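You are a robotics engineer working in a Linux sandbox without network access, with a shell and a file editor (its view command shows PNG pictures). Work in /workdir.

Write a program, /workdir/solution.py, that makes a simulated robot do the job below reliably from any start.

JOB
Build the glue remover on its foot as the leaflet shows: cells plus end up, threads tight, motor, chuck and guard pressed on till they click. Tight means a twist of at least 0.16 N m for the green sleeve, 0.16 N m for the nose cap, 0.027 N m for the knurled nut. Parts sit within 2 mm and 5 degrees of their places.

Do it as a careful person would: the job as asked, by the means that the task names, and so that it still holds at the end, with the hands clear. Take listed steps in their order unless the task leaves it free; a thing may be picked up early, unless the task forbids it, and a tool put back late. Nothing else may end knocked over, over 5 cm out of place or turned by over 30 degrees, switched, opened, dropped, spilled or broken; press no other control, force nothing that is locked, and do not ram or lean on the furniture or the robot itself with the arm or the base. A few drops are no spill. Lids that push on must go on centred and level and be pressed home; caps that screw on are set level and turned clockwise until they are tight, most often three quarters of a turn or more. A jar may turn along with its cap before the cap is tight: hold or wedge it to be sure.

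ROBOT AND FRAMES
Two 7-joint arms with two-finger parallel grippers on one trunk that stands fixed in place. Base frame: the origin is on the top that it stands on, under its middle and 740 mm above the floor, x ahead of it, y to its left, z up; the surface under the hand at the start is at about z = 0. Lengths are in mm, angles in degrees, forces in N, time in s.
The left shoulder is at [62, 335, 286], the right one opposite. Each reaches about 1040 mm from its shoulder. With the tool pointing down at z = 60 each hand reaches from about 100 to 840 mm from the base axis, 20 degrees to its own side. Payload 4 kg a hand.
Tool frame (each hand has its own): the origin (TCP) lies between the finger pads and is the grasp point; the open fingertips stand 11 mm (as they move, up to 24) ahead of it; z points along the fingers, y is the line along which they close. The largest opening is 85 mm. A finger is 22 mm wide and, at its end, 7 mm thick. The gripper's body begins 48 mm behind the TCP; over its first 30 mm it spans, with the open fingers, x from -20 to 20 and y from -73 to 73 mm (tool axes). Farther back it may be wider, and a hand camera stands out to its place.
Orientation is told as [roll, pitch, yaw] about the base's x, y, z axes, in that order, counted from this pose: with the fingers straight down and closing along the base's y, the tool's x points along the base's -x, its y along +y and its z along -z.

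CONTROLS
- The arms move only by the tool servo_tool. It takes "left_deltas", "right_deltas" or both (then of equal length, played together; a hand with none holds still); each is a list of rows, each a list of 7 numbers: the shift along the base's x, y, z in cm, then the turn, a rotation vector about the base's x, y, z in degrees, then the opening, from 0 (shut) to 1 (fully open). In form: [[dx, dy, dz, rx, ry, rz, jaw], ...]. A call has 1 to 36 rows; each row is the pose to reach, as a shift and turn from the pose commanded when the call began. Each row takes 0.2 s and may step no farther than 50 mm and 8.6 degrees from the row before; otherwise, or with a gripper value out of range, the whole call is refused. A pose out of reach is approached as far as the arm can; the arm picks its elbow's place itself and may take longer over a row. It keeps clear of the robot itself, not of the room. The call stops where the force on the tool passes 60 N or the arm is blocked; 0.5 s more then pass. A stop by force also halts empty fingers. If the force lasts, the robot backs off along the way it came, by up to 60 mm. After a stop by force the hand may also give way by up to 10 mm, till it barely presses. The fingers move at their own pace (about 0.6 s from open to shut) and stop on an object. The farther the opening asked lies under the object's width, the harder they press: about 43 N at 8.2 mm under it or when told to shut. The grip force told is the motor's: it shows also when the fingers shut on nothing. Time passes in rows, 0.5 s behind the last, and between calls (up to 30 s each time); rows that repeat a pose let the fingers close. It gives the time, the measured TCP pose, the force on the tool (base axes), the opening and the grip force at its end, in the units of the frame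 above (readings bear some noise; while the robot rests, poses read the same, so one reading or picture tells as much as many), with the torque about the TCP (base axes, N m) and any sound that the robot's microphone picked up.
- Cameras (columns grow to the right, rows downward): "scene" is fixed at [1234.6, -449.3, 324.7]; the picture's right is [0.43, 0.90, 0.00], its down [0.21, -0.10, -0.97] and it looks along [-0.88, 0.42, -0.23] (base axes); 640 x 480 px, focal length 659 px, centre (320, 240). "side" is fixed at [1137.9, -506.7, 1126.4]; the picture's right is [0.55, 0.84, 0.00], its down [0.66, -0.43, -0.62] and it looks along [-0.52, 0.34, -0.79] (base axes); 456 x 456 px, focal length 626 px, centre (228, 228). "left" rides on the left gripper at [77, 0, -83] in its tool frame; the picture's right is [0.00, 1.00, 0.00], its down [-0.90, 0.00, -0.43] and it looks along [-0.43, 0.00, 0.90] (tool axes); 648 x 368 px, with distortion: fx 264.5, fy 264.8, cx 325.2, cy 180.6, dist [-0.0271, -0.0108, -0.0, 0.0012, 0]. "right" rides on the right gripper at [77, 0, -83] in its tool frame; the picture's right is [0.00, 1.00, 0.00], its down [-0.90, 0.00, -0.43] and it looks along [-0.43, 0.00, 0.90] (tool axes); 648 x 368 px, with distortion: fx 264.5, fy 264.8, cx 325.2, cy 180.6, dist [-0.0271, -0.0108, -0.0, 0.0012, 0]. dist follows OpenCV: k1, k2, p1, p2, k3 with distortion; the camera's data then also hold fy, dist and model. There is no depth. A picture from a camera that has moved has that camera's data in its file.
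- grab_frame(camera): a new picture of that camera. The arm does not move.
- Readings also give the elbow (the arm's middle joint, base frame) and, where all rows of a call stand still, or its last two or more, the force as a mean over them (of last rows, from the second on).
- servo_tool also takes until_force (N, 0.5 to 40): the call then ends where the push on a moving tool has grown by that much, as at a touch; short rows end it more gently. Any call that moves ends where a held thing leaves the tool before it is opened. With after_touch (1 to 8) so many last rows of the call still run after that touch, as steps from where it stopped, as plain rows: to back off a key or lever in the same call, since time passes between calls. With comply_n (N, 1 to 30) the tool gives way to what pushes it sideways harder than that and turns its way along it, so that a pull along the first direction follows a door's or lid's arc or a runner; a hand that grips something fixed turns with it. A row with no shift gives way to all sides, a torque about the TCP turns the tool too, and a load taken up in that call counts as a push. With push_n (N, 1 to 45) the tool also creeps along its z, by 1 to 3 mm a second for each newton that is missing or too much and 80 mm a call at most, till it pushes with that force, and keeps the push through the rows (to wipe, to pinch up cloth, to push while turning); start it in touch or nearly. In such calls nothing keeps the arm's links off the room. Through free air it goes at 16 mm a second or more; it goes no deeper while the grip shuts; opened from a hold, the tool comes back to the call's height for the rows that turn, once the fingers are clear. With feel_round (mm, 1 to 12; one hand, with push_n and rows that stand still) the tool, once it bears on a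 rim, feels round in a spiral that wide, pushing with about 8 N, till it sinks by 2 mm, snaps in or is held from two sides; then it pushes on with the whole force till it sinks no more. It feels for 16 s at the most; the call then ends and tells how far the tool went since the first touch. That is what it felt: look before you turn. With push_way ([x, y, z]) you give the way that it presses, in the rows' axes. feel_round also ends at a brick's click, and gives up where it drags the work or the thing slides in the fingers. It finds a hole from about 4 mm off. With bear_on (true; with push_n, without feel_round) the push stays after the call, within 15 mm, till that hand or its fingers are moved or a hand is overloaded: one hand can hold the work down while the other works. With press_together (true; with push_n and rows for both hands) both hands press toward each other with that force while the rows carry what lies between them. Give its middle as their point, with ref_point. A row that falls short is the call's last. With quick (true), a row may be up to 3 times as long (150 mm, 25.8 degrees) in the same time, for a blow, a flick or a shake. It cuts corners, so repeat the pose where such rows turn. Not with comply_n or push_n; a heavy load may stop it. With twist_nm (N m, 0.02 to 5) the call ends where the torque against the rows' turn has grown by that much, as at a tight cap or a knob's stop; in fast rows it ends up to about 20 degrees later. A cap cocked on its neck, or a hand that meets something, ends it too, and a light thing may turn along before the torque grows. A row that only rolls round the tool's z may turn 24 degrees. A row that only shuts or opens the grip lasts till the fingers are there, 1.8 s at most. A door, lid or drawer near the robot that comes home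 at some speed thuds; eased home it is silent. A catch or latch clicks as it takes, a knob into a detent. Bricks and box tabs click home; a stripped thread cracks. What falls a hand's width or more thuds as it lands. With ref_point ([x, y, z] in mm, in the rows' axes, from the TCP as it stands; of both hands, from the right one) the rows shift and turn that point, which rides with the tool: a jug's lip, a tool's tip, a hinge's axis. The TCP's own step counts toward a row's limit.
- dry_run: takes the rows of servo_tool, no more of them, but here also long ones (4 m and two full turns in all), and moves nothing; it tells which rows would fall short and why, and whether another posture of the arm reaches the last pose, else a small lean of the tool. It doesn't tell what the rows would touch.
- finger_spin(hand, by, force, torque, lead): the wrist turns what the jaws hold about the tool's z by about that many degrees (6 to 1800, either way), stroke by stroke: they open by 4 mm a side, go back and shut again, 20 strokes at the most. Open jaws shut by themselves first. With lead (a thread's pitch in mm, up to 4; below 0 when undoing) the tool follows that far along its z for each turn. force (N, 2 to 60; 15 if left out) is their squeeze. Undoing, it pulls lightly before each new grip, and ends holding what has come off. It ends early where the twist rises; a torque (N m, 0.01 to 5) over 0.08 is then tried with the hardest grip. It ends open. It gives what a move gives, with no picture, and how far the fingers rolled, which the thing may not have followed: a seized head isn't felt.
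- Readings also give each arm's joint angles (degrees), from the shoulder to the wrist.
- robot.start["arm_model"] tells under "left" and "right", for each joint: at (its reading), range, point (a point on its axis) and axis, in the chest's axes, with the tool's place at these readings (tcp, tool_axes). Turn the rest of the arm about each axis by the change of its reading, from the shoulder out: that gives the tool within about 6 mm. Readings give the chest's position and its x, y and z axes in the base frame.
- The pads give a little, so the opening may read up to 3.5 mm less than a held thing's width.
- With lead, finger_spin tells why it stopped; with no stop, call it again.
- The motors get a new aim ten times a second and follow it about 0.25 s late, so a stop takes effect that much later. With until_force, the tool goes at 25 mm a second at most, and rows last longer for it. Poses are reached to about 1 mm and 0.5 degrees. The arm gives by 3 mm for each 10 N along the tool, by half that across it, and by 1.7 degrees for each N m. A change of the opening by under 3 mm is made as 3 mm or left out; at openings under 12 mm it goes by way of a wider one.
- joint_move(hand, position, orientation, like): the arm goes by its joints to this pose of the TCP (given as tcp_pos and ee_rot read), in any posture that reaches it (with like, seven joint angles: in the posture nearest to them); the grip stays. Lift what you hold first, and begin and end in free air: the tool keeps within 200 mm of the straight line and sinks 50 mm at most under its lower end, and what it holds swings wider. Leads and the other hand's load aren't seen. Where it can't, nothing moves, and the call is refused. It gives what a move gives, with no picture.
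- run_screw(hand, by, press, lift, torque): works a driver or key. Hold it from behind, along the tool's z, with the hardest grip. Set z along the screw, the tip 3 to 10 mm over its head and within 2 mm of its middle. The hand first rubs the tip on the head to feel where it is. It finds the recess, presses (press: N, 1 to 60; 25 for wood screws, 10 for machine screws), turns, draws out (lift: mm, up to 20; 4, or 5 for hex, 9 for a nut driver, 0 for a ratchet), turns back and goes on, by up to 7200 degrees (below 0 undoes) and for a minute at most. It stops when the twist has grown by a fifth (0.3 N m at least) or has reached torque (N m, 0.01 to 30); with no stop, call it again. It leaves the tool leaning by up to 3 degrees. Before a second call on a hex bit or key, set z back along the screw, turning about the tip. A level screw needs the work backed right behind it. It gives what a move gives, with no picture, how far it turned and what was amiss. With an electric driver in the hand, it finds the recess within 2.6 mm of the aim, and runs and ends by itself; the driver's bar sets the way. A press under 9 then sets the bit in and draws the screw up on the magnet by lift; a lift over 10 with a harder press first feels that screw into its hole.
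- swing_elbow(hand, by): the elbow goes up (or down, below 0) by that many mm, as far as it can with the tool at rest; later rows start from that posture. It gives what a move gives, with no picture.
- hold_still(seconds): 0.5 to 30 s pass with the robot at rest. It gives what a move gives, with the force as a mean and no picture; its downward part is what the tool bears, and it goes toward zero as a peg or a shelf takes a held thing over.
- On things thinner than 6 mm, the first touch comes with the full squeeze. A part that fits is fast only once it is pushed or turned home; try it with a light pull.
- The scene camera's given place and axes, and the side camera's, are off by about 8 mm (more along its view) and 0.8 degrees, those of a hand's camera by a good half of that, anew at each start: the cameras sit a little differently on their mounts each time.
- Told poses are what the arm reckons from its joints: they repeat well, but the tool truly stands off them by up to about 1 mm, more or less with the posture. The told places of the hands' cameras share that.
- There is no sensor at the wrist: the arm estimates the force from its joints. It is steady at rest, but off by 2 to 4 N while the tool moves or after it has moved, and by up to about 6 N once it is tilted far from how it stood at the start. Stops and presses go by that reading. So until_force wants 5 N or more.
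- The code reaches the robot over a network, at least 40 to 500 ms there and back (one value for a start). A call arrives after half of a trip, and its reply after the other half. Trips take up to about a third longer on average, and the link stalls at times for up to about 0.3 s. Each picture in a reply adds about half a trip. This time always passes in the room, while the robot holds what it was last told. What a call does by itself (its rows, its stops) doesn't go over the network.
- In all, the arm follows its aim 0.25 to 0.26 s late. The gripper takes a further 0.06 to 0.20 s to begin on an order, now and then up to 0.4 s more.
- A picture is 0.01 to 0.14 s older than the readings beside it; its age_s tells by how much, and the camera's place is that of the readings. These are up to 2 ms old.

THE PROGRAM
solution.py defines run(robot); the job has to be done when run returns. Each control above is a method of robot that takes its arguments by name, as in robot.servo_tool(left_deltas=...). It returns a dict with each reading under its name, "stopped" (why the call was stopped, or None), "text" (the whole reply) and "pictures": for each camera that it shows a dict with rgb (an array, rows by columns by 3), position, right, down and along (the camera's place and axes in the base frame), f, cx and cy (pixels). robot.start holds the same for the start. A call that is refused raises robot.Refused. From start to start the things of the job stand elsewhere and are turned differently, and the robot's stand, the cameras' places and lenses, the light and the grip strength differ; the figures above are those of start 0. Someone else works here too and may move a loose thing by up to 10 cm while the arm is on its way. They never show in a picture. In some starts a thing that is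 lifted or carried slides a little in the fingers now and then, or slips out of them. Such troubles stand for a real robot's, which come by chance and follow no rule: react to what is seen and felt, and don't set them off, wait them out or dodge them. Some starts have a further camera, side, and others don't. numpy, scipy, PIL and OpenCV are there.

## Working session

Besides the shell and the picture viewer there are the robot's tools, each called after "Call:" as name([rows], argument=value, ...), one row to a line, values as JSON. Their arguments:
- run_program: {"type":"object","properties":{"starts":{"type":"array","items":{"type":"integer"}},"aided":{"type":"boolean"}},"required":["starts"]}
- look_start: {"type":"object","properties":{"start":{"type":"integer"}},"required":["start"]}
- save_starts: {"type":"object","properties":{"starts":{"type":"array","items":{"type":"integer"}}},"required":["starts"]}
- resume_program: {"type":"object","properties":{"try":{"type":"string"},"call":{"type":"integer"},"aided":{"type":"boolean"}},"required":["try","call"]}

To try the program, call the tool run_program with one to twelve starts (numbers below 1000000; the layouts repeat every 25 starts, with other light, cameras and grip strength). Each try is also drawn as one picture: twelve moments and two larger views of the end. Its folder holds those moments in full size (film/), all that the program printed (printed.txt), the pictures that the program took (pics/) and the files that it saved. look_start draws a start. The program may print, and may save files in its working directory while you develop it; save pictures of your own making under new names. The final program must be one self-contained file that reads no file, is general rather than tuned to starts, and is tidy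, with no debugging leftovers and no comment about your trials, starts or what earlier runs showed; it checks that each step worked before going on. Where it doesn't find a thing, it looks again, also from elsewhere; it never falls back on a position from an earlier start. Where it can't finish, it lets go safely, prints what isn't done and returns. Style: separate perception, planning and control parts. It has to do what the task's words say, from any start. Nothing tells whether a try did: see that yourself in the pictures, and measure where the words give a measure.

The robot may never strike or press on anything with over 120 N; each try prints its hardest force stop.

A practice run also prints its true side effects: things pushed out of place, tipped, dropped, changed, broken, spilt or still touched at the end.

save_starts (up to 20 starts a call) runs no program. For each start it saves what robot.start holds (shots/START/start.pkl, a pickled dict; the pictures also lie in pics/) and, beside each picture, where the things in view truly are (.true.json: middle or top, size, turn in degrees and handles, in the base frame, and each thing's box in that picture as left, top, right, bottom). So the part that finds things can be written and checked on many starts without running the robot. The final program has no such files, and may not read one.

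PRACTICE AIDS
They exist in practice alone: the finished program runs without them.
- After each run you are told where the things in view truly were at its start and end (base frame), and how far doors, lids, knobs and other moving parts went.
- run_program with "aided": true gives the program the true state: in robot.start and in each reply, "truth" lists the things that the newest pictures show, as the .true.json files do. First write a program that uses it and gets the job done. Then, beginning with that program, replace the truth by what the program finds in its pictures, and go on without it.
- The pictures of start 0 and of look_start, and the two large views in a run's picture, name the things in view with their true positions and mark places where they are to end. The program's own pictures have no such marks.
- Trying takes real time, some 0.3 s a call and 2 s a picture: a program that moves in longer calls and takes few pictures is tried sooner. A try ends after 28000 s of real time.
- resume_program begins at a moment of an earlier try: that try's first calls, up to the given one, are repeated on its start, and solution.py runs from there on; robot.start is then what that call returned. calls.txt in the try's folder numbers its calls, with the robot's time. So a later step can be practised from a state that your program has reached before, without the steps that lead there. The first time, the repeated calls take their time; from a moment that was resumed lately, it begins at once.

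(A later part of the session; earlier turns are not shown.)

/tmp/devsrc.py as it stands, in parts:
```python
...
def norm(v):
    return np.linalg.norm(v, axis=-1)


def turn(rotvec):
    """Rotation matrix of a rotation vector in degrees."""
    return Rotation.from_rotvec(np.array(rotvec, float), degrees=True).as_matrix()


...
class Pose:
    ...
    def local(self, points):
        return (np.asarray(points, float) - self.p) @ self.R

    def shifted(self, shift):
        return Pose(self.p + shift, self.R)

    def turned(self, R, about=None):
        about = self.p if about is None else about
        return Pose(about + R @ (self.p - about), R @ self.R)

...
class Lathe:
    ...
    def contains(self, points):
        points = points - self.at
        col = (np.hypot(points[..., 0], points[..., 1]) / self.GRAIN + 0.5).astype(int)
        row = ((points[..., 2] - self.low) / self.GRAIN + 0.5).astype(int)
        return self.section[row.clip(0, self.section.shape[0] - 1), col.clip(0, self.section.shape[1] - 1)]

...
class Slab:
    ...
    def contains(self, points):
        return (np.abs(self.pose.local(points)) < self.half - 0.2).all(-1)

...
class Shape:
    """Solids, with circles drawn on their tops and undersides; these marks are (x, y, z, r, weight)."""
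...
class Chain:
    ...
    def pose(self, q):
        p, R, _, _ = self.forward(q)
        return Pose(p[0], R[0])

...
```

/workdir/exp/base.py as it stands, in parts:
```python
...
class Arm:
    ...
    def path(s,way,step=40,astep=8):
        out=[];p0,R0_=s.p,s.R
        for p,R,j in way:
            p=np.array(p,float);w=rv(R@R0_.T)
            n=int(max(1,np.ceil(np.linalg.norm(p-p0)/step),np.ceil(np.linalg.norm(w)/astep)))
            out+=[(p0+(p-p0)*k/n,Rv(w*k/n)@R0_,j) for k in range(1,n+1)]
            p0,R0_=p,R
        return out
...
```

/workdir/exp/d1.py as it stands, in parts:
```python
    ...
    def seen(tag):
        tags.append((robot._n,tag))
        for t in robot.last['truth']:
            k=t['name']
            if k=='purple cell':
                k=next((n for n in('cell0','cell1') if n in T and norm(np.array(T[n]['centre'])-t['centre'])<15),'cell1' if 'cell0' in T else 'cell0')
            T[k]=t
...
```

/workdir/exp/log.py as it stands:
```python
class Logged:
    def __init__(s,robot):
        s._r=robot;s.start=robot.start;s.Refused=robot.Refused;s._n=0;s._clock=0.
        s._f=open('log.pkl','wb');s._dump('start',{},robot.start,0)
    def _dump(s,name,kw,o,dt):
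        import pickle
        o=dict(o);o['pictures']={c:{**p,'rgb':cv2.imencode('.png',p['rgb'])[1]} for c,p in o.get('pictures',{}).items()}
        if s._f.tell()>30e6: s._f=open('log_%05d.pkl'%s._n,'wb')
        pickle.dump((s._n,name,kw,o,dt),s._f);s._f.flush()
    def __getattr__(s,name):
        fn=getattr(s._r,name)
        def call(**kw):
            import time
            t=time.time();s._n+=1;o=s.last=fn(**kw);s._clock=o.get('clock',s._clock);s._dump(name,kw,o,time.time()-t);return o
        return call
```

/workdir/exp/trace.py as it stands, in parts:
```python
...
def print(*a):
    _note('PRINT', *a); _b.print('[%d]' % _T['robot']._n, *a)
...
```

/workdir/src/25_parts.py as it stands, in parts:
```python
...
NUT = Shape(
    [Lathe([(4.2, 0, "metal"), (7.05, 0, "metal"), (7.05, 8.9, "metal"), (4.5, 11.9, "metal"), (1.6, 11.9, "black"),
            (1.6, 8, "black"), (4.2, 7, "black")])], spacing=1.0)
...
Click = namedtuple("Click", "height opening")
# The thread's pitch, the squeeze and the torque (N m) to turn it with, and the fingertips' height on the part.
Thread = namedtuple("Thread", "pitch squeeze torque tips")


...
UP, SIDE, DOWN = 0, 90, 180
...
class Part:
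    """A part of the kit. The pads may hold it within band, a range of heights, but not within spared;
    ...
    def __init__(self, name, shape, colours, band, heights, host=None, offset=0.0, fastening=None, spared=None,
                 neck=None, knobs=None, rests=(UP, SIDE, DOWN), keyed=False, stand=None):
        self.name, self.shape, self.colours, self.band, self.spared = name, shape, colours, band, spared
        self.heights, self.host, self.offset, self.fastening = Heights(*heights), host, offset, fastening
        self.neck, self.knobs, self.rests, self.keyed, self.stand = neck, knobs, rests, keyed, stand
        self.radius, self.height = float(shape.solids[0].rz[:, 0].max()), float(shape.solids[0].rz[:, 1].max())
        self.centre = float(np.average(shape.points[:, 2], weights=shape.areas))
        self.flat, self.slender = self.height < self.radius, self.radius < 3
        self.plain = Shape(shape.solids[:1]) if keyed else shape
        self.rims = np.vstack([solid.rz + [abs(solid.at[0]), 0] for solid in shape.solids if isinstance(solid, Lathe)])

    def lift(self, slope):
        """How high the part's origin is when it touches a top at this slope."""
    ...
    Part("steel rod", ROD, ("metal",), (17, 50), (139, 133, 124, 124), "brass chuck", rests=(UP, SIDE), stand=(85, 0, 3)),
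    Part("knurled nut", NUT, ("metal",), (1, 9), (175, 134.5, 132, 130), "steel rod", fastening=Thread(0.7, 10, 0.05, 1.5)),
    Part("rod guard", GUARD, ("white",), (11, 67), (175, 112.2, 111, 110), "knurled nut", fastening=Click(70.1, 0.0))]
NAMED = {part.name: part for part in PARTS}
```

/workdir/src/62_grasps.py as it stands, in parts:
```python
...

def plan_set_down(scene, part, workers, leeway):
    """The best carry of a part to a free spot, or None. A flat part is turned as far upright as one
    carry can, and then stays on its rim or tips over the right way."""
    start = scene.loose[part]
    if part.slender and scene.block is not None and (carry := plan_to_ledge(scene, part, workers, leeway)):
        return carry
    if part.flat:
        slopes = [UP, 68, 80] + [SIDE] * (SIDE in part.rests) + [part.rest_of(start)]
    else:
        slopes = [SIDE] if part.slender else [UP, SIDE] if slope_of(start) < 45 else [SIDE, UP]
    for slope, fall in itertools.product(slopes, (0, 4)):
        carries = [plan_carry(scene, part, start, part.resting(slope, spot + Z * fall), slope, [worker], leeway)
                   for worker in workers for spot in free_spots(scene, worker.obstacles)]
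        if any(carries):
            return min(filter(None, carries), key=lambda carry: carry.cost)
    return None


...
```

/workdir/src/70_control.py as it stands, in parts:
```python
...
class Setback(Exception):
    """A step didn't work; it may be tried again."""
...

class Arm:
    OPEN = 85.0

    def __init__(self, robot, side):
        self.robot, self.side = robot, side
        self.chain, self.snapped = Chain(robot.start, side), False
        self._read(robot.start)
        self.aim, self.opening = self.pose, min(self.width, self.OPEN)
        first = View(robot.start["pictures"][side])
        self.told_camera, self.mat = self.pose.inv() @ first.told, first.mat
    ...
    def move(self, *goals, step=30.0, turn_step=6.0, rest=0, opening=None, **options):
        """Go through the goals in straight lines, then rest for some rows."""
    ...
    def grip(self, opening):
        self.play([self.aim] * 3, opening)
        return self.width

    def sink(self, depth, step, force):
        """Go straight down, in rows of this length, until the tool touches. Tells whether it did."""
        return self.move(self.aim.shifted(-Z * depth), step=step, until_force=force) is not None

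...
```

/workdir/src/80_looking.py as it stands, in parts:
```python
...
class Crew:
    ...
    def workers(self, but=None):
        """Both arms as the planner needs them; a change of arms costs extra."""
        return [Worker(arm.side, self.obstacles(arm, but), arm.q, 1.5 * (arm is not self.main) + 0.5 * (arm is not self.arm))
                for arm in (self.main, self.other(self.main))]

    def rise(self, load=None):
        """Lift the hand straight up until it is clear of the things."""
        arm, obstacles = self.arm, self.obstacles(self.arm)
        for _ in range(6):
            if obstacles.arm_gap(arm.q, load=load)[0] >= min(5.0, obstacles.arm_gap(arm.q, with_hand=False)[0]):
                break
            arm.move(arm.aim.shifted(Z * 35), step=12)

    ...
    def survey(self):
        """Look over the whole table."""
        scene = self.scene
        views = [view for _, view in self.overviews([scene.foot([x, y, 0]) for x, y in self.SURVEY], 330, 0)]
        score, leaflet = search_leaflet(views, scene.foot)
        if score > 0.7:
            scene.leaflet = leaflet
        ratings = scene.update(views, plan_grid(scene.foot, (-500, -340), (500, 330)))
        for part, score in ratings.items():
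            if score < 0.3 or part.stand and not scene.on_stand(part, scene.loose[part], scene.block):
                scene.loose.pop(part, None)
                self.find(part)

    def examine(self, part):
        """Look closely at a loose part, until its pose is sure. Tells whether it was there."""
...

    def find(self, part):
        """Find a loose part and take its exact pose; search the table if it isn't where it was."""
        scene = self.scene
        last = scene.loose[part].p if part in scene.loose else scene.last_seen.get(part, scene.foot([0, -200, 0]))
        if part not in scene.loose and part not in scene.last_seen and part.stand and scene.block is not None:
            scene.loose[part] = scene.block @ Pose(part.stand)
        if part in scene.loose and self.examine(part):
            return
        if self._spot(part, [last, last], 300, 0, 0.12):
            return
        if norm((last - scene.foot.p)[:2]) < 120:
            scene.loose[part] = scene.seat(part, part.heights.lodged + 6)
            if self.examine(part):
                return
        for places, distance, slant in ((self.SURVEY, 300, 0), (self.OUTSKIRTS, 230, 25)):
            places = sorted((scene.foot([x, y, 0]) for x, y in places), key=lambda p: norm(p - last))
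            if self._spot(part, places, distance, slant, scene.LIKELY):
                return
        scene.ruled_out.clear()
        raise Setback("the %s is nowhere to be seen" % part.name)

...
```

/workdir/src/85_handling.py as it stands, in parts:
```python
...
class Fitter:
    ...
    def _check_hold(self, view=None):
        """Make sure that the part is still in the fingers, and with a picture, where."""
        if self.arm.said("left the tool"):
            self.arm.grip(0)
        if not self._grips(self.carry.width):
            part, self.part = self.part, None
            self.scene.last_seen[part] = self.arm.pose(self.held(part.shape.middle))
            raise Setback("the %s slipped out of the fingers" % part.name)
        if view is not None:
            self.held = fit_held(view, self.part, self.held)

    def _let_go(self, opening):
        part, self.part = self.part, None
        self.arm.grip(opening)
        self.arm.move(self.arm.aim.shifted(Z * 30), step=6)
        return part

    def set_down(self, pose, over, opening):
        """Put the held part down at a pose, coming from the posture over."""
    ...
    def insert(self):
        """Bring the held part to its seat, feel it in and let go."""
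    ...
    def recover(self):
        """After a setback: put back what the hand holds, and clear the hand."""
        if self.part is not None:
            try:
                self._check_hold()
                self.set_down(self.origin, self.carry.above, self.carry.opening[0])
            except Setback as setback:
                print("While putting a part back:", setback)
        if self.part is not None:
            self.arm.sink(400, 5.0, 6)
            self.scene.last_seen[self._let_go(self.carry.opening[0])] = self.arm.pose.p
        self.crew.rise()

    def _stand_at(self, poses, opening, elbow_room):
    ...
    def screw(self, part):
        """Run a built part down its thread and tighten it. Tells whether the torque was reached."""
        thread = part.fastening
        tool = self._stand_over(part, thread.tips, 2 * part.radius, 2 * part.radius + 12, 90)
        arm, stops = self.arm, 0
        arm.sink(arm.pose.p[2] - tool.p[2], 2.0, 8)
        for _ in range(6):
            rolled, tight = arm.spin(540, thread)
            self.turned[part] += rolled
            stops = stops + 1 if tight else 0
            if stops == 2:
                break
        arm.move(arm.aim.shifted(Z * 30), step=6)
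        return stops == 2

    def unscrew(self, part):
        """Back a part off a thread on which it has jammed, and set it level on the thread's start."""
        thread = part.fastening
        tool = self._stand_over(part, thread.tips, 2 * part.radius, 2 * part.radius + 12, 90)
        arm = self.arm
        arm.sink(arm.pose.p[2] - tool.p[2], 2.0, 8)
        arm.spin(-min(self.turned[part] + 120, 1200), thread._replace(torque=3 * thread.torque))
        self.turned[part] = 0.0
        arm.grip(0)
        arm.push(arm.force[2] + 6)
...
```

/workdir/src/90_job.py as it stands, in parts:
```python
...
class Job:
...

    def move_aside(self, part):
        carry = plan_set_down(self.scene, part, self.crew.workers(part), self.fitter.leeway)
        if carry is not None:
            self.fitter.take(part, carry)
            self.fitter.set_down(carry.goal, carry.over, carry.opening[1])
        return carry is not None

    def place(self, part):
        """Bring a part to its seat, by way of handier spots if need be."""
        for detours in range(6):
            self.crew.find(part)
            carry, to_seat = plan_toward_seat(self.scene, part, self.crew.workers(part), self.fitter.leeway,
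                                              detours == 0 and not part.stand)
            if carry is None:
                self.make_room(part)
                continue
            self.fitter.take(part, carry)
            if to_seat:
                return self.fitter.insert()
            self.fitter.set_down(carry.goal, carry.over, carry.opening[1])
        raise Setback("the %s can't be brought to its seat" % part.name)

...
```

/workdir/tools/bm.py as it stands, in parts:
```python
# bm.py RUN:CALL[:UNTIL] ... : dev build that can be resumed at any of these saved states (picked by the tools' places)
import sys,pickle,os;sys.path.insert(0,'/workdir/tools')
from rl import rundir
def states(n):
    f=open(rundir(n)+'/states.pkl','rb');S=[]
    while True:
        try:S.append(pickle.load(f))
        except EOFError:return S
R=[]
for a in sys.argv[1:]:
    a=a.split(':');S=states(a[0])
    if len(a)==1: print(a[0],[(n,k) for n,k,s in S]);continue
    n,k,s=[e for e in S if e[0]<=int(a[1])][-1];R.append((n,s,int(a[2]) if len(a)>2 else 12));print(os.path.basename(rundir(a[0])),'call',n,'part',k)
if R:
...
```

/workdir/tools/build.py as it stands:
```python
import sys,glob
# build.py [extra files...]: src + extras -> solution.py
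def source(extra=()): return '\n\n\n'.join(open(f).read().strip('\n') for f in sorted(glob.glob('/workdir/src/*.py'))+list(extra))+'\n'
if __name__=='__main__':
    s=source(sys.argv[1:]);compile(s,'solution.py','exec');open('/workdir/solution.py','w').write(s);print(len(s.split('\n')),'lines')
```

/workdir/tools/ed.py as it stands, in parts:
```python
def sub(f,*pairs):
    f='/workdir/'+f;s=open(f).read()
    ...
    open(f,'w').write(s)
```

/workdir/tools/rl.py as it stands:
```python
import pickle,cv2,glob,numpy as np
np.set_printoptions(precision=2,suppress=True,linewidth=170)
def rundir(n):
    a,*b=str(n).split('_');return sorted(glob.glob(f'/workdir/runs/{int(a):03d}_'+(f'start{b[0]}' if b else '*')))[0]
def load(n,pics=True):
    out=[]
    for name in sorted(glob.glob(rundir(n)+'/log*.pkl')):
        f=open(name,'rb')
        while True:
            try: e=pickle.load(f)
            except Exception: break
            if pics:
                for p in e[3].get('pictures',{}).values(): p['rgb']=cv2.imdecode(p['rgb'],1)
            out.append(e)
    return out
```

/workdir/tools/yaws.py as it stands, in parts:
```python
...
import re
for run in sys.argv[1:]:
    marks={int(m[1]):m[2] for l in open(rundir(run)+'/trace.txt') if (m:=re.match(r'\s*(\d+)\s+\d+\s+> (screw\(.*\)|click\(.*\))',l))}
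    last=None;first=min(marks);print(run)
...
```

```bash
cd /workdir && grep -l "screw(knurled nut)" runs/04*/trace.txt runs/05*/trace.txt; for r in $(grep -l "screw(knurled nut)" runs/04*/trace.txt | sed 's#runs/0##; s#_start#_#; s#/trace.txt##'); do python3 tools/yaws.py $r 2>&1 | tail -12; done; grep -A22 "screw(knurled nut)" runs/050_start100/trace.txt | cut -c1-220
```

```text
runs/042_start27/trace.txt
runs/050_start100/trace.txt
runs/050_start102/trace.txt
runs/050_start103/trace.txt
runs/050_start104/trace.txt
runs/050_start105/trace.txt
runs/050_start106/trace.txt
runs/050_start107/trace.txt
runs/050_start108/trace.txt
runs/050_start109/trace.txt
runs/050_start110/trace.txt
runs/050_start111/trace.txt
42_27
   844 bri -180/0 boa 2/0 cup -178/0 mot 112/0 chu -35/0 nut -161/0
   845 screw(knurled nut)
   860 bri 174/1 boa -6/1 cup 172/1 mot 96/1 chu -74/1 nut 160/1
   898 bri 176/0 boa -4/0 cup 174/0 mot 98/0 chu -72/0 nut 162/0
   901 click(rod guard)
 553   1316   > screw(knurled nut)
 553   1316     > _stand_over(knurled nut, 1.50, 14.10, 26.10, 90)
 553   1316       = plan_stand([12], 70.90, [2], 90) -> (right, 7, [40.91, 23.18, 0.04, 92.07, -0.02, 64.75, -10.89])  
 554   1319       = joint_move(right, [43.43, 32.74, -7.07, 75.23, 7.49, 78.59, 1.27]) -> None tcp(406.2, 19.7, 237.3) F[-0.3, -1.4, 0.3] w85.3  
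 555   1321       = joint_move(right, [40.91, 23.18, 0.04, 92.07, -0.02, 64.75, -10.89]) -> None tcp(399.4, -34.3, 229.0) F[-0.8, -1.2, 0.3] w85.3  
 556   1322       = play(right, [3], 26.10) -> None tcp(399.7, -34.6, 228.9) F[0.1, -1.5, 0.2] w25.8  
 557   1322       = look(right) ->   
 557   1322       = misplacement() -> [0.54, 0.09, -0.25]  
 558   1327       = play(right, [14], None, until_force=9) -> None tcp(399.8, -34.5, 162.4) F[0.2, -3.2, -0.1] w25.8  
 559   1328       = play(right, [2]) -> None tcp(399.9, -34.3, 162.8) F[0.2, -3.4, 0.0] w25.8  
 559   1328     < _stand_over -> (400.1, -34.3, 157.9)/ax[0.0, 0.0, -1.0]/y30.0  
 560   1329     = play(right, [3], None, until_force=8) -> None tcp(400.0, -34.1, 157.3) F[0.1, -2.6, 0.5] w25.8  
 561   1364     = spin(right, 540, (0.70, 10, 0.05, 1.50)) -> (540.00, False) tcp(398.6, -34.9, 156.6) F[-1.4, -2.5, -0.4] w22.1  
 562   1408     = spin(right, 540, (0.70, 10, 0.05, 1.50)) -> (540.00, False) tcp(399.5, -34.9, 156.6) F[-0.1, -1.0, -1.7] w22.1  
 563   1432     = spin(right, 540, (0.70, 10, 0.05, 1.50)) -> (48.00, True) tcp(399.2, -35.0, 156.7) F[0.8, -2.4, 0.6] w21.8  
 564   1444     = spin(right, 540, (0.70, 10, 0.05, 1.50)) -> (9.00, True) tcp(399.0, -35.3, 156.8) F[-0.3, -0.3, 1.2] w21.8  
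 565   1445     = play(right, [5], None) -> None tcp(398.8, -35.2, 187.4) F[0.9, -1.9, 0.6] w21.8  
 565   1445   < screw -> True  
 565   1445   > sits(knurled nut, 130, 2.60)
 565   1445     > inspect(knurled nut)
 566   1447       = play(right, [3], None) -> None tcp(398.8, -35.2, 222.4) F[0.4, -1.1, 1.3] w21.8  
 567   1449       = play(right, [3], 85.00) -> None tcp(398.8, -35.1, 222.0) F[0.5, -1.0, 1.3] w85.3  
 568   1450       = joint_move(right, [37.64, 25.32, -7.56, 87.94, 1.93, 66.07, -31.82]) -> None tcp(399.7, -3.9, 233.9) F[-0.7, -2.7, -1.3] w85.3  
```

```bash
cd /workdir && cat runs/050_start101/printed.txt | cut -c1-200 | head -30; grep -n "identify\|> take\|> find\|foot (" runs/050_start101/trace.txt | cut -c1-230 | head -50; python3 tools/bm.py 50_101
```

```text
[78] Setback: the right arm was stopped on its way: stopped (right hand): the held thing left the tool; the commanded pose is now the measured one
[79] While putting a part back: the second cell slipped out of the fingers
[135] Setback: the fingers shut to 0.0 mm on the second cell
[273] Setback: the second cell is nowhere to be seen
[376] Setback: the second cell is nowhere to be seen
[421] Setback: the fingers shut to 0.0 mm on the second cell
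[559] Setback: the second cell is nowhere to be seen
[650] Setback: the second cell is nowhere to be seen
[773] Setback: the second cell is nowhere to be seen
[896] No picture of one place: the right arm finds no way there
[907] Setback: the second cell is nowhere to be seen
[956] No picture of one place: the right arm finds no way there
[990] Setback: the second cell is nowhere to be seen
[1083] Setback: the second cell is nowhere to be seen
[1144] No picture of one place: the right arm finds no way there
[1178] Setback: the second cell is nowhere to be seen
[1213] No picture of one place: the right arm finds no way there
[1260] Setback: the second cell is nowhere to be seen
[1356] Setback: the second cell is nowhere to be seen
[1415] No picture of one place: the right arm finds no way there
[1449] Setback: the second cell is nowhere to be seen
[1449] Giving up: too many setbacks
[1452] Not built: second cell, contact bridge, round board, motor cup, motor, green sleeve, nose cap, brass chuck, steel rod, knurled nut, rod guard
clock 4144 calls 1452 cpu 1147
22:  14     56 < calibrate -> None mount (-2.9, -1.4, -1.9) [-0.09, -0.06, -0.14] foot (499.4, -33.4, 0.3)/ax[0.0, 0.0, 1.0]/y0.2 [10.7s]
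66:  26     86     > find(first cell)
75:  32    125         = identify(first cell, [2], (382.6, 15.5, 0.3)/ax[-0.0, -0.0, 1.0]/y0.2) -> (0.00, (383.6, 15.7, 0.3)/ax[-0.0, -0.0, 1.0]/y-150.1, 0.20)  [2.1s]
82:  35    134         = identify(first cell, [2], (434.1, 66.7, 0.3)/ax[-0.0, 0.0, 1.0]/y0.2) -> (0.71, (434.1, 66.7, 0.3)/ax[-0.0, 0.0, 1.0]/y-126.1, 0.19)  
85:  35    134     > take(first cell, Carry(0.35 right w17.7 open[31.7, 31.7] grasp(0.0, 0.0, 42.0)/ax[0.0, 0.0, -1.0]/y90.0 goal(489.7, -33.5, 18.3)/ax[0.0, 0.0, 1.0]/y-149.8 above[47, 43, 0, 82, 0, 55, -83] over[34, 41, 0, 88, 0
130:  62    180     > find(second cell)
139:  68    195         = identify(second cell, [2], (271.3, -118.1, 0.3)/ax[0.0, 0.0, 1.0]/y0.2) -> (0.72, (271.3, -118.1, 0.3)/ax[0.0, 0.0, 1.0]/y27.7, 0.20)  
142:  68    195     > take(second cell, Carry(1.08 right w17.7 open[31.7, 31.7] grasp(0.0, 0.0, 42.0)/ax[0.0, 0.0, -1.0]/y30.0 goal(509.1, -33.4, 18.3)/ax[0.0, 0.0, 1.0]/y-29.8 above[45, 19, 0, 130, 0, 31, 13] over[33, 41, 0, 83, 
178:  85    228     > find(second cell)
190:  92    246         = identify(second cell, [2], (531.2, -60.5, 13.6)/ax[0.0, 0.0, 1.0]/y0.0) -> (0.18, (552.4, -62.9, 8.1)/ax[-0.997, -0.0, 0.081]/y-0.7, 0.00)  [2.5s]
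204:  99    264         = identify(second cell, [2], (448.5, -8.3, 13.6)/ax[-0.0, 0.0, 1.0]/y-0.0) -> (0.14, (480.0, -23.7, 22.5)/ax[-0.903, 0.43, -0.0]/y158.5, 0.00)  [2.4s]
219: 106    287         = identify(second cell, [2], (510.9, -64.4, 13.6)/ax[0.0, -0.0, 1.0]/y-0.0) -> (0.20, (501.7, -62.5, 10.5)/ax[0.982, 0.06, 0.181]/y-167.2, 0.05)  [2.6s]
224: 109    299         = identify(second cell, [3], (501.7, -62.5, 10.5)/ax[0.982, 0.06, 0.181]/y-167.2) -> (0.18, (500.8, -62.8, 8.5)/ax[0.977, 0.057, 0.204]/y-168.6, 0.05)  [3.9s]
238: 116    321         = identify(second cell, [2], (510.9, -64.4, 13.6)/ax[0.0, -0.0, 1.0]/y-0.0) -> (0.12, (484.1, -55.5, 36.6)/ax[0.375, 0.231, 0.898]/y-119.6, 0.20)  [3.4s]
250: 123    339         = identify(second cell, [2], (509.1, -33.4, 24.3)/ax[0.0, 0.0, 1.0]/y0.2) -> (0.26, (489.5, -34.1, 31.1)/ax[0.07, -0.257, 0.964]/y119.8, 0.20)  [2.5s]
255: 127    355         = identify(second cell, [3], (489.5, -34.1, 31.1)/ax[0.07, -0.257, 0.964]/y119.8) -> (0.34, (482.2, -24.9, 23.9)/ax[0.131, -0.087, 0.988]/y-59.5, 0.21)  [3.0s]
258: 127    355     > take(second cell, Carry(5.92 right w17.7 open[31.7, 31.7] grasp(-15.0, 1.2, 47.5)/ax[0.826, -0.065, -0.559]/y175.5 goal(349.9, -164.1, 4.3)/ax[0.0, 0.0, 1.0]/y154.5 above[58, 58, 0, 64, 38, 90, 50] over[3, 53
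273: 136    383     > take_off(second cell)
274: 136    383       > find(second cell)
283: 143    396           = identify(second cell, [2], (482.2, -24.9, 23.9)/ax[0.131, -0.087, 0.988]/y-59.5) -> (0.36, (488.0, -20.7, 25.4)/ax[0.04, -0.262, 0.964]/y0.4, 0.18)  [2.3s]
287: 146    408           = identify(second cell, [3], (488.0, -20.7, 25.4)/ax[0.04, -0.262, 0.964]/y0.4) -> (0.16, (490.2, -33.4, 48.1)/ax[0.362, -0.457, -0.813]/y-60.5, 0.00)  [3.3s]
303: 154    432           = identify(second cell, [2], (537.8, -4.9, 13.6)/ax[0.0, 0.0, 1.0]/y-0.0) -> (0.21, (552.6, -5.5, 12.8)/ax[-0.983, -0.074, 0.165]/y3.0, 0.00)  [2.6s]
310: 159    453           = identify(second cell, [3], (552.6, -5.5, 12.8)/ax[-0.983, -0.074, 0.165]/y3.0) -> (0.23, (551.2, -2.9, 7.1)/ax[-0.982, -0.074, 0.174]/y-7.0, 0.11)  [3.3s]
315: 162    465           = identify(second cell, [4], (551.2, -2.9, 7.1)/ax[-0.982, -0.074, 0.174]/y-7.0) -> (0.15, (511.1, -5.1, 6.2)/ax[0.636, -0.048, 0.771]/y-180.0, 0.19)  [3.6s]
329: 169    487           = identify(second cell, [2], (537.8, -4.9, 13.6)/ax[0.0, 0.0, 1.0]/y-0.0) -> (0.18, (545.6, -3.9, 10.5)/ax[-0.101, -0.263, 0.96]/y60.1, 0.19)  [2.7s]
344: 176    507           = identify(second cell, [2], (533.5, -36.4, 13.6)/ax[0.0, 0.0, 1.0]/y0.0) -> (0.15, (518.9, -58.9, 15.8)/ax[0.852, 0.283, 0.441]/y28.6, 0.15)  [2.6s]
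355: 181    523           = identify(second cell, [2], (509.1, -33.4, 24.3)/ax[0.0, 0.0, 1.0]/y0.2) -> (0.18, (498.1, -40.8, 45.7)/ax[-0.17, 0.506, 0.845]/y108.0, 0.18)  [2.2s]
410: 203    590           = identify(second cell, [2], (496.4, -61.6, 13.6)/ax[-0.0, 0.0, 1.0]/y0.0) -> (0.18, (464.6, -62.1, 10.7)/ax[0.975, 0.012, 0.223]/y-0.5, 0.12)  [2.2s]
527: 266    760         < calibrate -> None mount (-3.4, 0.8, 7.8) [-0.62, 0.44, -0.23] foot (499.8, -34.8, 0.4)/ax[0.0, 0.0, 1.0]/y-0.4 [9.2s]
569: 284    812       > take_off(second cell)
570: 284    812         > find(second cell)
583: 292    833             = identify(second cell, [2], (459.7, -60.1, 13.6)/ax[-0.0, -0.0, 1.0]/y0.0) -> (0.14, (453.2, -62.7, 10.1)/ax[0.423, 0.368, 0.828]/y-143.8, 0.19)  [3.0s]
596: 298    851             = identify(second cell, [2], (541.6, -59.3, 13.6)/ax[0.0, -0.0, 1.0]/y0.0) -> (0.10, (516.4, -59.8, 15.6)/ax[0.903, 0.178, 0.392]/y-168.2, 0.14)  [3.2s]
611: 305    875             = identify(second cell, [2], (509.1, -33.4, 24.3)/ax[0.0, 0.0, 1.0]/y0.2) -> (0.21, (487.8, -31.9, 31.3)/ax[0.374, -0.066, 0.925]/y-179.9, 0.20)  [3.9s]
615: 308    887             = identify(second cell, [3], (487.8, -31.9, 31.3)/ax[0.374, -0.066, 0.925]/y-179.9) -> (0.08, (485.9, -49.2, 18.5)/ax[0.111, 0.154, 0.982]/y59.9, 0.21)  [3.7s]
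790: 390   1122       > take_off(second cell)
791: 390   1122         > find(second cell)
804: 398   1144             = identify(second cell, [2], (459.7, -59.6, 13.6)/ax[-0.0, -0.0, 1.0]/y0.0) -> (0.14, (452.8, -63.1, 8.3)/ax[0.419, 0.367, 0.83]/y-143.8, 0.19)  [4.2s]
816: 403   1162             = identify(second cell, [2], (459.2, -7.0, 13.6)/ax[-0.0, 0.0, 1.0]/y-0.0) -> (0.16, (484.2, -5.1, 12.5)/ax[-0.701, -0.037, 0.713]/y-0.2, 0.16)  [3.2s]
831: 410   1186             = identify(second cell, [2], (509.1, -33.4, 24.3)/ax[0.0, 0.0, 1.0]/y0.2) -> (0.35, (484.8, -31.1, 27.2)/ax[0.088, 0.12, 0.989]/y-0.2, 0.20)  [3.6s]
835: 413   1197             = identify(second cell, [3], (484.8, -31.1, 27.2)/ax[0.088, 0.12, 0.989]/y-0.2) -> (0.36, (486.7, -47.9, 27.7)/ax[0.079, 0.18, 0.98]/y60.1, 0.21)  [3.6s]
838: 413   1197           > take(second cell, Carry(4.71 right w17.7 open[31.7, 31.7] grasp(-10.6, -7.7, 47.5)/ax[0.671, 0.487, -0.559]/y-144.0 goal(349.9, -164.1, 4.3)/ax[0.0, 0.0, 1.0]/y84.0 above[8, 42, 1, 99, -58, 60, -53] ove
853: 422   1228     > take_off(second cell)
854: 422   1228       > find(second cell)
863: 429   1244           = identify(second cell, [2], (486.7, -47.9, 27.7)/ax[0.079, 0.18, 0.98]/y60.1) -> (0.19, (497.0, -42.9, 47.2)/ax[-0.237, 0.642, 0.73]/y107.9, 0.17)  [2.2s]
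878: 436   1267           = identify(second cell, [2], (538.8, -60.7, 13.6)/ax[0.0, 0.0, 1.0]/y0.0) -> (0.19, (519.6, -56.3, 22.4)/ax[1.0, 0.009, 0.0]/y169.2, 0.00)  [4.6s]
890: 441   1286           = identify(second cell, [2], (538.2, -8.2, 13.6)/ax[0.0, 0.0, 1.0]/y-0.0) -> (0.17, (519.4, -5.8, 13.8)/ax[0.995, -0.016, 0.101]/y-161.4, 0.04)  [3.6s]
905: 448   1309           = identify(second cell, [2], (462.7, -31.0, 13.6)/ax[-0.0, 0.0, 1.0]/y-0.0) -> (0.26, (476.0, -34.7, 19.4)/ax[0.386, 0.043, 0.921]/y1.1, 0.13)  [2.8s]
910: 451   1320           = identify(second cell, [3], (476.0, -34.7, 19.4)/ax[0.386, 0.043, 0.921]/y1.1) -> (0.00, None, 0.00)  [2.1s]
923: 457   1337           = identify(second cell, [2], (622.6, -46.3, 9.2)/ax[-0.998, 0.061, 0.0]/y176.5) -> (0.03, (601.7, -42.7, 16.3)/ax[-0.0, -0.0, 1.0]/y-0.0, 0.16)  
50_101 [(26, 0), (62, 1), (79, 1), (136, 1), (273, 1), (376, 1), (422, 1), (559, 1), (650, 1), (773, 1), (907, 1), (990, 1), (1083, 1), (1178, 1), (1260, 1), (1356, 1)]
```

```bash
cd /workdir && cat src/20_shapes.py; sed -n 1,140p src/30_vision.py
```

```text
# ======================================================================================
# Shapes of the things
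# ======================================================================================

class Lathe:
    """A turned solid. Each row (r, z, colour) of the profile begins a face; the rows run
    from the bottom round the outside to the top."""

    GRAIN = 0.1

    def __init__(self, profile, at=(0.0, 0.0)):
        self.rz = np.array([row[:2] for row in profile], float)
        self.colours = [row[2] for row in profile]
        self.at = np.array([*at, 0.0])
        along = np.roll(self.rz, -1, 0) - self.rz
        self.normals = unit(np.stack([along[:, 1], -along[:, 0]], 1))
        self.low = self.rz[:, 1].min() - 1
        width, height = int((self.rz[:, 0].max() + 1) / self.GRAIN), int((np.ptp(self.rz[:, 1]) + 2) / self.GRAIN)
        section = np.zeros((height, width), np.uint8)
        cv2.fillPoly(section, [np.round((self.rz - [0, self.low]) / self.GRAIN).astype(np.int32)], 1)
        self.section = cv2.erode(section, np.ones((5, 5), np.uint8)).astype(bool)

    def contains(self, points):
        points = points - self.at
        col = (np.hypot(points[..., 0], points[..., 1]) / self.GRAIN + 0.5).astype(int)
        row = ((points[..., 2] - self.low) / self.GRAIN + 0.5).astype(int)
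        return self.section[row.clip(0, self.section.shape[0] - 1), col.clip(0, self.section.shape[1] - 1)]

    def _ring(self, r, z, spacing):
        count = int(np.clip(2 * np.pi * r / spacing, 12, 120)) // 2 * 2
        angle = (np.arange(count) + 0.5) * 2 * np.pi / count
        out = np.stack([np.cos(angle), np.sin(angle), 0 * angle], 1)
        return self.at + r * out + z * Z, out, 2 * np.pi * r / count

    def edges(self, eye, spacing):
        """Rims and side lines that face the eye, as (points, tangents, weights)."""
        found = []
        for i, (r, z) in enumerate(self.rz):
            if r > 0:
                points, out, length = self._ring(r, z, spacing)
                sight = unit(eye - points)
                before, after = (((n[0] * out + n[1] * Z) * sight).sum(1) for n in self.normals[[i - 1, i]])
                fold = np.linalg.det(self.normals[[i - 1, i]])
                inner = 1.0 if self.colours[i - 1] != self.colours[i] else 0.3 * abs(fold)
                weight = np.where((before > 0) & (after > 0), inner, ((before > 0) != (after > 0)) * (fold > 0))
                found.append((points, np.cross(Z, out), weight * length))
            end = self.rz[(i + 1) % len(self.rz)]
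            normal, e = self.normals[i], eye - self.at
            if normal[0] > 0.2 and r > 0 and np.hypot(*e[:2]) > 1e-6:
                cosine = (normal[0] * r + normal[1] * (z - e[2])) / (normal[0] * np.hypot(*e[:2]))
                if abs(cosine) < 1:
                    length = norm(end - self.rz[i])
                    count = max(1, round(length / spacing))
                    share = (np.arange(count)[:, None] + 0.5) / count
                    for side in (-1, 1):
                        out = turn(Z * (heading(e) + side * np.degrees(np.arccos(cosine))))[:, 0]
                        a, b = self.at + r * out + z * Z, self.at + end[0] * out + end[1] * Z
                        found.append((a + share * (b - a), np.tile(unit(b - a), (count, 1)),
                                      np.full(count, length / count)))
        return found

    def faces(self, spacing):
        """Samples of the surface, as (points, normals, areas, colour)."""
        found = []
        for i, start in enumerate(self.rz):
            along = self.rz[(i + 1) % len(self.rz)] - start
            count = max(1, round(norm(along) / spacing))
            for share in (np.arange(count) + 0.5) / count:
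                r, z = start + share * along
                if r > 0:
                    points, out, length = self._ring(r, z, spacing)
                    found.append((points, self.normals[i, 0] * out + self.normals[i, 1] * Z,
                                  np.full(len(points), length * norm(along) / count), self.colours[i]))
        return found


class Slab:
    """A box of one colour, with its middle at a pose."""

    def __init__(self, size, pose, colour):
        self.half, self.pose, self.colour = np.array(size, float) / 2, pose, colour

    def contains(self, points):
        return (np.abs(self.pose.local(points)) < self.half - 0.2).all(-1)

    def edges(self, eye, spacing):
        found, e = [], self.pose.local(eye)
        for k, (a, b) in itertools.product(range(3), itertools.product((-1, 1), repeat=2)):
            i, j = (k + 1) % 3, (k + 2) % 3
            facing = int(a * e[i] > self.half[i]) + int(b * e[j] > self.half[j])
            if facing:
                count = int(np.clip(2 * self.half[k] / spacing, 1, 50))
                points = np.zeros((count, 3))
                points[:, i], points[:, j] = a * self.half[i], b * self.half[j]
                points[:, k] = ((np.arange(count) + 0.5) / count * 2 - 1) * self.half[k]
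                found.append((self.pose(points), np.tile(self.pose.R[:, k], (count, 1)),
                              np.full(count, 2 * self.half[k] / count * (1.0 if facing == 1 else 0.6))))
        return found

    def rims(self):
        """Points close together on the edges round the top."""
        corners = np.array([[-1, -1, 1], [1, -1, 1], [1, 1, 1], [-1, 1, 1]]) * self.half
        return self.pose(np.vstack([np.linspace(a, b, int(norm(b - a) / 1.5) + 2)
                                    for a, b in zip(corners, np.roll(corners, 1, 0))]))

    def faces(self, spacing):
        found = []
        counts = np.clip(np.round(2 * self.half / spacing), 1, 24).astype(int)
        for k, side in itertools.product(range(3), (-1, 1)):
            ticks = [[side] if i == k else (np.arange(n) + 0.5) / n * 2 - 1 for i, n in enumerate(counts)]
            points = self.pose(np.array(list(itertools.product(*ticks))) * self.half)
            area = 4 * self.half.prod() / self.half[k] / len(points)
            found.append((points, np.tile(side * self.pose.R[:, k], (len(points), 1)),
                          np.full(len(points), area), self.colour))
        return found


def disc(r, low, high, colour, at=(0.0, 0.0)):
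    return Lathe([(0, low, colour), (r, low, colour), (r, high, colour), (0, high, colour)], at)


class Shape:
    """Solids, with circles drawn on their tops and undersides; these marks are (x, y, z, r, weight)."""

    def __init__(self, solids, marks=(), spacing=2.0, under_marks=()):
        self.solids, self.spacing = solids, spacing
        self.marks = [(*mark, 1) for mark in marks] + [(*mark, -1) for mark in under_marks]
        faces = [face for solid in solids for face in solid.faces(spacing * 1.3)]
        self.points, self.normals, self.areas = (np.concatenate([f[k] for f in faces]) for k in range(3))
        self.colours = np.concatenate([np.full(len(f[0]), COLOURS.index(f[3])) for f in faces])
        self.bounds = np.vstack([self.points] + [solid.rims() for solid in solids if isinstance(solid, Slab)])
        self.low, self.high = self.points.min(0), self.points.max(0)
        self.middle = (self.low + self.high) / 2
        self.reach = float(norm(self.points - self.middle).max())
        self.march = np.linspace(0, 1, int(np.clip(2 * self.reach, 40, 100)))

    def contains(self, points):
        return np.any([solid.contains(points) for solid in self.solids], 0)

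    def hides(self, points, eye):
        """Which points this shape hides from the eye."""
        sight = unit(eye - points)
        nearest = ((self.middle - points) * sight).sum(1)
        passing = np.flatnonzero(norm(points + nearest[:, None] * sight - self.middle) < self.reach)
        first = np.maximum(nearest[passing] - self.reach, 0.7)[:, None]
        steps = first + self.march * np.maximum(nearest[passing, None] + self.reach - first, 0)
        hidden = np.zeros(len(points), bool)
        hidden[passing] = self.contains(points[passing, None] + sight[passing, None] * steps[..., None]).any(1)
        return hidden

    def outline(self, eye):
        """Edges seen from the eye: points, tangents and weights, in the shape's frame."""
        found = [edge for solid in self.solids for edge in solid.edges(eye, self.spacing)]
        for x, y, z, r, weight, facing in self.marks:
            if (eye[2] - z) * facing > 0:
                count = int(np.clip(6 * r, 12, 40)) // 2 * 2
                angle = np.arange(count) * 2 * np.pi / count
                out = np.stack([np.cos(angle), np.sin(angle), 0 * angle], 1)
                found.append(([x, y, z] + r * out, np.cross(Z, out), np.full(count, weight * 2 * np.pi * r / count)))
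        points, tangents, weights = (np.concatenate([f[k] for f in found]) for k in range(3))
        keep = weights > 0.01
        keep[keep] = ~self.hides(points[keep], eye)
        return points[keep], tangents[keep], weights[keep]

    def skin(self, eye):
        """Surface samples seen from the eye: points, colours and weights."""
        facing = (self.normals * unit(eye - self.points)).sum(1)
        keep = facing > 0.35
        keep[keep] = ~self.hides(self.points[keep], eye)
        return self.points[keep], self.colours[keep], (self.areas * facing)[keep]


class Group:
    """Shapes at fixed poses, to be fitted as one."""

    def __init__(self, members):
        self.members, self.middle = members, members[-1][1](members[-1][0].middle)

    def outline(self, eye):
        found = []
        for member in self.members:
            shape, pose = member
            points, tangents, weights = shape.outline(pose.local(eye))
            points = pose(points)
            for other in self.members:
                if other is not member:
                    weights = weights * ~other[0].hides(other[1].local(points), other[1].local(eye))
            found.append((points[weights > 0], tangents[weights > 0] @ pose.R.T, weights[weights > 0]))
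        return (np.concatenate([f[k] for f in found]) for k in range(3))
# ======================================================================================
# Perception: pictures, and fitting shapes to them
# ======================================================================================

def fingertip(width):
    """How far the fingertips stand ahead of the TCP at this opening."""
    return 24.3 - 57.3 + np.sqrt(57.3 ** 2 - (width / 2 - 5) ** 2)


def finger_boxes(width):
    """Lower and upper corners of boxes round the hand's +y half, in the tool frame."""
    tip, inner = fingertip(width), width / 2
    return np.array([[[-11.8, inner - 0.6, tip - 40], [11.8, inner + 14.5, tip + 1]],
                     [[-20, inner - 5, tip - 62], [20, inner + 34, tip - 35]],
                     [[-24, -1, -110], [24, 76, -44]]])


def tints_of(rgb):
    """log(R/G), log(B/G) and the log of the brightness of each pixel."""
    level = np.log(cv2.GaussianBlur(np.asarray(rgb, np.float32)[..., :3], (0, 0), 0.6) + 4)
    return np.dstack([level[..., 0] - level[..., 1], level[..., 2] - level[..., 1], level.mean(2)])


def mat_tint(rgb):
    """The blue mat's tint in a picture, which tells the camera's colour cast and gain."""
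    tint, pixels = np.array([-0.21, 0.2, 4.65], np.float32), tints_of(rgb)[::3, ::3].reshape(-1, 3)
    for radius in (0.16, 0.1, 0.06, 0.05):
        near = norm(pixels[:, :2] - tint[:2]) < radius
        if near.sum() > 100:
            tint = np.median(pixels[near], 0)
    return tint


class View:
    """A picture with its camera. For a hand camera, tool and width tell where the fingers are."""

    def __init__(self, picture, mount=None, tool=None, width=None, mat=None):
        axes = np.array([picture["right"], picture["down"], picture["along"]], float).T
        self.told = Pose(picture["position"], Rotation.from_matrix(axes).as_matrix())
        self.camera = self.told if mount is None else self.told @ mount
        self.focal = np.array([picture["f"], picture.get("fy", picture["f"])], float)
        self.centre = np.array([picture["cx"], picture["cy"]], float)
        self.lens = np.array(picture.get("dist", np.zeros(5)), float)
        self.rgb = np.asarray(picture["rgb"])[..., :3].astype(np.float32)
        self.size = np.array(self.rgb.shape[1::-1])
        self.tool, self.width = tool, width
        self.mat = mat_tint(self.rgb) if mat is None else mat
        self._slopes, self._densities = {}, {}

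    def _distort(self, xy):
        k1, k2, p1, p2, k3 = self.lens[:5]
        x, y = xy[..., 0], xy[..., 1]
        r2 = np.minimum(x * x + y * y, 3.0)
        gain = 1 + r2 * (k1 + r2 * (k2 + r2 * k3))
        return np.stack([x * gain + 2 * p1 * x * y + p2 * (r2 + 2 * x * x),
                         y * gain + p1 * (r2 + 2 * y * y) + 2 * p2 * x * y], -1)

    def project(self, points, camera=None):
        local = (camera or self.camera).local(points)
        return self._distort(local[..., :2] / np.maximum(local[..., 2:], 1.0)) * self.focal + self.centre

    def rays(self, pixels):
        seen = (np.asarray(pixels, float) - self.centre) / self.focal
        xy = seen.copy()
        for _ in range(8):
            xy += seen - self._distort(xy)
        return unit(np.concatenate([xy, np.ones_like(xy[..., :1])], -1) @ self.camera.R.T)

    def at_height(self, pixels, z):
        rays = self.rays(pixels)
        return self.camera.p + rays * ((z - self.camera.p[2]) / np.minimum(rays[..., 2:], -1e-3))

    def jacobian(self, points):
        """Pixels per mm of shift, for each point: (n, 2, 3)."""
        here = self.project(points)
        return np.stack([self.project(points + 0.1 * e) - here for e in np.eye(3)], -1) / 0.1

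    def scale(self, point):
        """Pixels per mm at a point."""
        return self.focal[0] / np.maximum(self.camera.local(point)[..., 2], 1.0)

    def sees(self, points, border=4):
        """Which points lie in the picture and aren't behind the hand."""
        pixels = self.project(points)
        seen = ((pixels > border) & (pixels < self.size - 1 - border)).all(-1) & (self.camera.local(points)[:, 2] > 20)
        if self.tool is not None:
            eye = self.tool.local(self.camera.p)
            for mirror in ([1, 1, 1], [1, -1, 1]):
                ray = (self.tool.local(points) - eye) * mirror
                ray[np.abs(ray) < 1e-6] = 1e-6
                cuts = (finger_boxes(self.width)[:, :, None] - eye * mirror) / ray
                enter, leave = cuts.min(1).max(-1), cuts.max(1).min(-1)
                seen &= ~((enter < leave) & (enter < 1) & (leave > 0)).any(0)
        return seen

    def uncovered(self, things):
        """A mask of the pixels that show neither the hand nor these things."""
        grid = np.dstack(np.meshgrid(*(np.arange(1.5, n, 4) for n in self.size)))
        mask = self.sees(self.camera.p + 300 * self.rays(grid.reshape(-1, 2)), 0).reshape(grid.shape[:2])
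        mask = cv2.resize(mask.astype(np.uint8), tuple(self.size), interpolation=cv2.INTER_NEAREST)
        for shape, pose in things:
            local = self.camera.local(pose(shape.points))
            ahead = local[:, 2] > 0.4 * norm(local)
            if ahead.sum() > 2:
                hull = cv2.convexHull(np.round(self.project(pose(shape.points[ahead]))).astype(np.int32))
                cv2.fillConvexPoly(mask, hull, 0)
                cv2.polylines(mask, [hull], True, 0, 3)
        return mask.astype(np.float32)

    def _density(self, colour):
        """How likely each pixel's tint is for a colour, and a level under which it hardly is."""
        if colour not in self._densities:
            tints, rows = tints_of(self.rgb) - self.mat, np.array(TINTS[colour], np.float32)
            peaks = rows[:, 6] / rows[:, 3:6].prod(1)
            density = sum(peak * np.exp(-0.5 * (((tints - row[:3]) / row[3:6]) ** 2).sum(-1))
                          for peak, row in zip(peaks, rows))
            self._densities[colour] = density, 0.012 * (rows[:, 6] @ peaks)
        return self._densities[colour]

    def likeness(self, colour):
        """For each pixel, the odds (0 to 1) that it shows this colour and not the ground."""
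        density, floor = self._density(colour)
        return density / (density + floor + sum(self._density(other)[0] for other in GROUND if other != colour))

    def bareness(self):
        """For each pixel, the odds that it shows the ground."""
        density = sum(self._density(colour)[0] for colour in GROUND)
        return density / (density + 3.0)

    def slopes(self, blur=0.0):
        """Edge strength (0 to 1) times the cosine and sine of twice the edge's normal angle."""
        if blur not in self._slopes:
            if blur:
                self._slopes[blur] = cv2.GaussianBlur(self.slopes(), (0, 0), blur)
            else:
                level = cv2.GaussianBlur(np.log(self.rgb + 18), (0, 0), 0.7)
                grey = level.mean(2, keepdims=True)
                level = 2.0 * (level - grey) + 0.6 * grey
                gx, gy = (cv2.Scharr(level, -1, *d) / 32 for d in ((1, 0), (0, 1)))
                field = np.dstack([(gx * gx - gy * gy).sum(2), 2 * (gx * gy).sum(2)])
```

```bash
cd /workdir && cat > /tmp/e.py <<'EOF'
import sys;sys.path.insert(0,'/workdir/tools')
from ed import sub
sub('src/25_parts.py','''# The thread's pitch, the squeeze and the torque (N m) to turn it with, and the fingertips' height on the part.
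Thread = namedtuple("Thread", "pitch squeeze torque tips")''','''# The thread's pitch, the squeeze and the torque (N m) to turn it with, and the fingertips' height on the part.
# Tightening takes the loose stack under the part along by its play, an angle.
Thread = namedtuple("Thread", "pitch squeeze torque tips play", defaults=(0.0,))''',
'''    Part("knurled nut", NUT, ("metal",), (1, 9), (175, 134.5, 132, 130), "steel rod", fastening=Thread(0.7, 10, 0.05, 1.5)),''',
'''    Part("knurled nut", NUT, ("metal",), (1, 9), (175, 134.5, 132, 130), "steel rod",
         fastening=Thread(0.7, 10, 0.05, 1.5, 6.0)),''',
'''        self.plain = Shape(shape.solids[:1]) if keyed else shape
''','''        self.plain = Shape(shape.solids[:1]) if keyed else shape
        under_skin = shape.points - 1.2 * shape.normals
        self.flesh = under_skin[shape.contains(under_skin)]
''')
sub('src/40_scene.py','''                and not any(other is part and norm(centre - place) < 10 for other, place in self.ruled_out) \\
''','''                and not any(other is part and norm(centre - place) < 10 for other, place in self.ruled_out) \\
                and not any(other.shape is part.shape and other.shape.contains(place.local(pose(part.flesh))).mean() > 0.04
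                            for other, place in self.built.items()) \\
''')
sub('src/85_handling.py','''        """After a setback: put back what the hand holds, and clear the hand."""
        if self.part is not None:
            try:
                self._check_hold()
                self.set_down(self.origin, self.carry.above, self.carry.opening[0])
            except Setback as setback:
                print("While putting a part back:", setback)
        if self.part is not None:
            self.arm.sink(400, 5.0, 6)
            self.scene.last_seen[self._let_go(self.carry.opening[0])] = self.arm.pose.p
        self.crew.rise()
''','''        """After a setback: put back what the hand holds, or else put it down where it is, and clear the hand."""
        for put_away in (self._put_back, self._put_down):
            try:
                if self.part is not None:
                    self._check_hold()
                    put_away()
            except Setback as setback:
                print("While putting a part away:", setback)
        self.crew.rise()

    def _put_back(self):
        self.set_down(self.origin, self.carry.above, self.carry.opening[0])

    def _put_down(self):
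        self.arm.sink(400, 5.0, 6)
        self.scene.last_seen[self.part] = self.arm.pose(self.held(self.part.shape.middle))
        self._let_go(self.carry.opening[0])
''','''        part, self.part = self.part, None
        self.arm.grip(opening)
        self.arm.move(self.arm.aim.shifted(Z * 30), step=6)
        return part
''','''        self.part = None
        self.arm.grip(opening)
        self.arm.move(self.arm.aim.shifted(Z * 30), step=6)
''','''            if stops == 2:
                break
        arm.move(arm.aim.shifted(Z * 30), step=6)
        return stops == 2
''','''            if stops == 2:
                break
        if stops == 2 and thread.play:
            self._straighten_stack(part)
        arm.move(arm.aim.shifted(Z * 30), step=6)
        return stops == 2

    def _straighten_stack(self, part):
        """Turn a tightened part back with the stack that went along, too gently to undo its thread."""
        arm, thread = self.arm, part.fastening
        arm.grip(2 * part.radius - 1.5)
        arm.move(arm.aim.turned(turn(Z * thread.play)), turn_step=0.75, rest=2, twist_nm=0.4 * thread.torque)
        arm.grip(2 * part.radius + 8)
''')
sub('src/70_control.py','''class Arm:
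''','''class Lost(Setback):
    """A part is nowhere to be seen."""


class Arm:
''')
sub('src/80_looking.py','''raise Setback("the %s is nowhere to be seen" % part.name)''','''raise Lost("the %s is nowhere to be seen" % part.name)''')
sub('src/62_grasps.py','''def plan_set_down(scene, part, workers, leeway):
    """The best carry of a part to a free spot, or None. A flat part is turned as far upright as one
    carry can, and then stays on its rim or tips over the right way."""''','''def plan_set_down(scene, part, workers, leeway, on_end=False):
    """The best carry of a part to a free spot, if asked on either end; or None. A flat part is turned
    as far upright as one carry can, and then stays on its rim or tips over the right way."""''',
'''    if part.flat:
        slopes = [UP, 68, 80]''','''    if on_end:
        slopes = [UP, DOWN, SIDE]
    elif part.flat:
        slopes = [UP, 68, 80]''')
sub('src/90_job.py','''    def move_aside(self, part):
        carry = plan_set_down(self.scene, part, self.crew.workers(part), self.fitter.leeway)
''','''    def find(self, part):
        """Find a part. One that is nowhere to be seen may have rolled into the sleeve, which is then tipped out."""
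        try:
            self.crew.find(part)
        except Lost:
            sleeve = NAMED["green sleeve"]
            if part.radius < sleeve.radius - 5 and sleeve in self.scene.loose and self.crew.examine(sleeve):
                self.scene.last_seen[part] = self.scene.loose[sleeve](sleeve.shape.middle)
                self.move_aside(sleeve, on_end=True)
            raise

    def move_aside(self, part, on_end=False):
        carry = plan_set_down(self.scene, part, self.crew.workers(part), self.fitter.leeway, on_end)
''','''            self.crew.find(part)
            carry, to_seat''','''            self.find(part)
            carry, to_seat''','''        self.crew.find(part)
        if self.scene.on_tower''','''        self.find(part)
        if self.scene.on_tower''')
EOF
python3 /tmp/e.py && python3 tools/names.py; python3 tools/bm.py 50_100; python3 tools/bm.py 50_100:545; grep -n "=====" runs/050_start100/trace.txt | tail -3
```

```text
undefined RESUMES run 2803
undefined experiment lambda 2813
50_100 [(49, 0), (82, 1), (122, 2), (156, 3), (192, 4), (228, 5), (304, 6), (366, 7), (414, 8), (493, 9), (522, 10), (573, 11)]
2858 lines
050_start100 call 522 part 10
828: 493   1197 ===== steel rod
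881: 522   1252 ===== knurled nut
969: 573   1458 ===== rod guard
```

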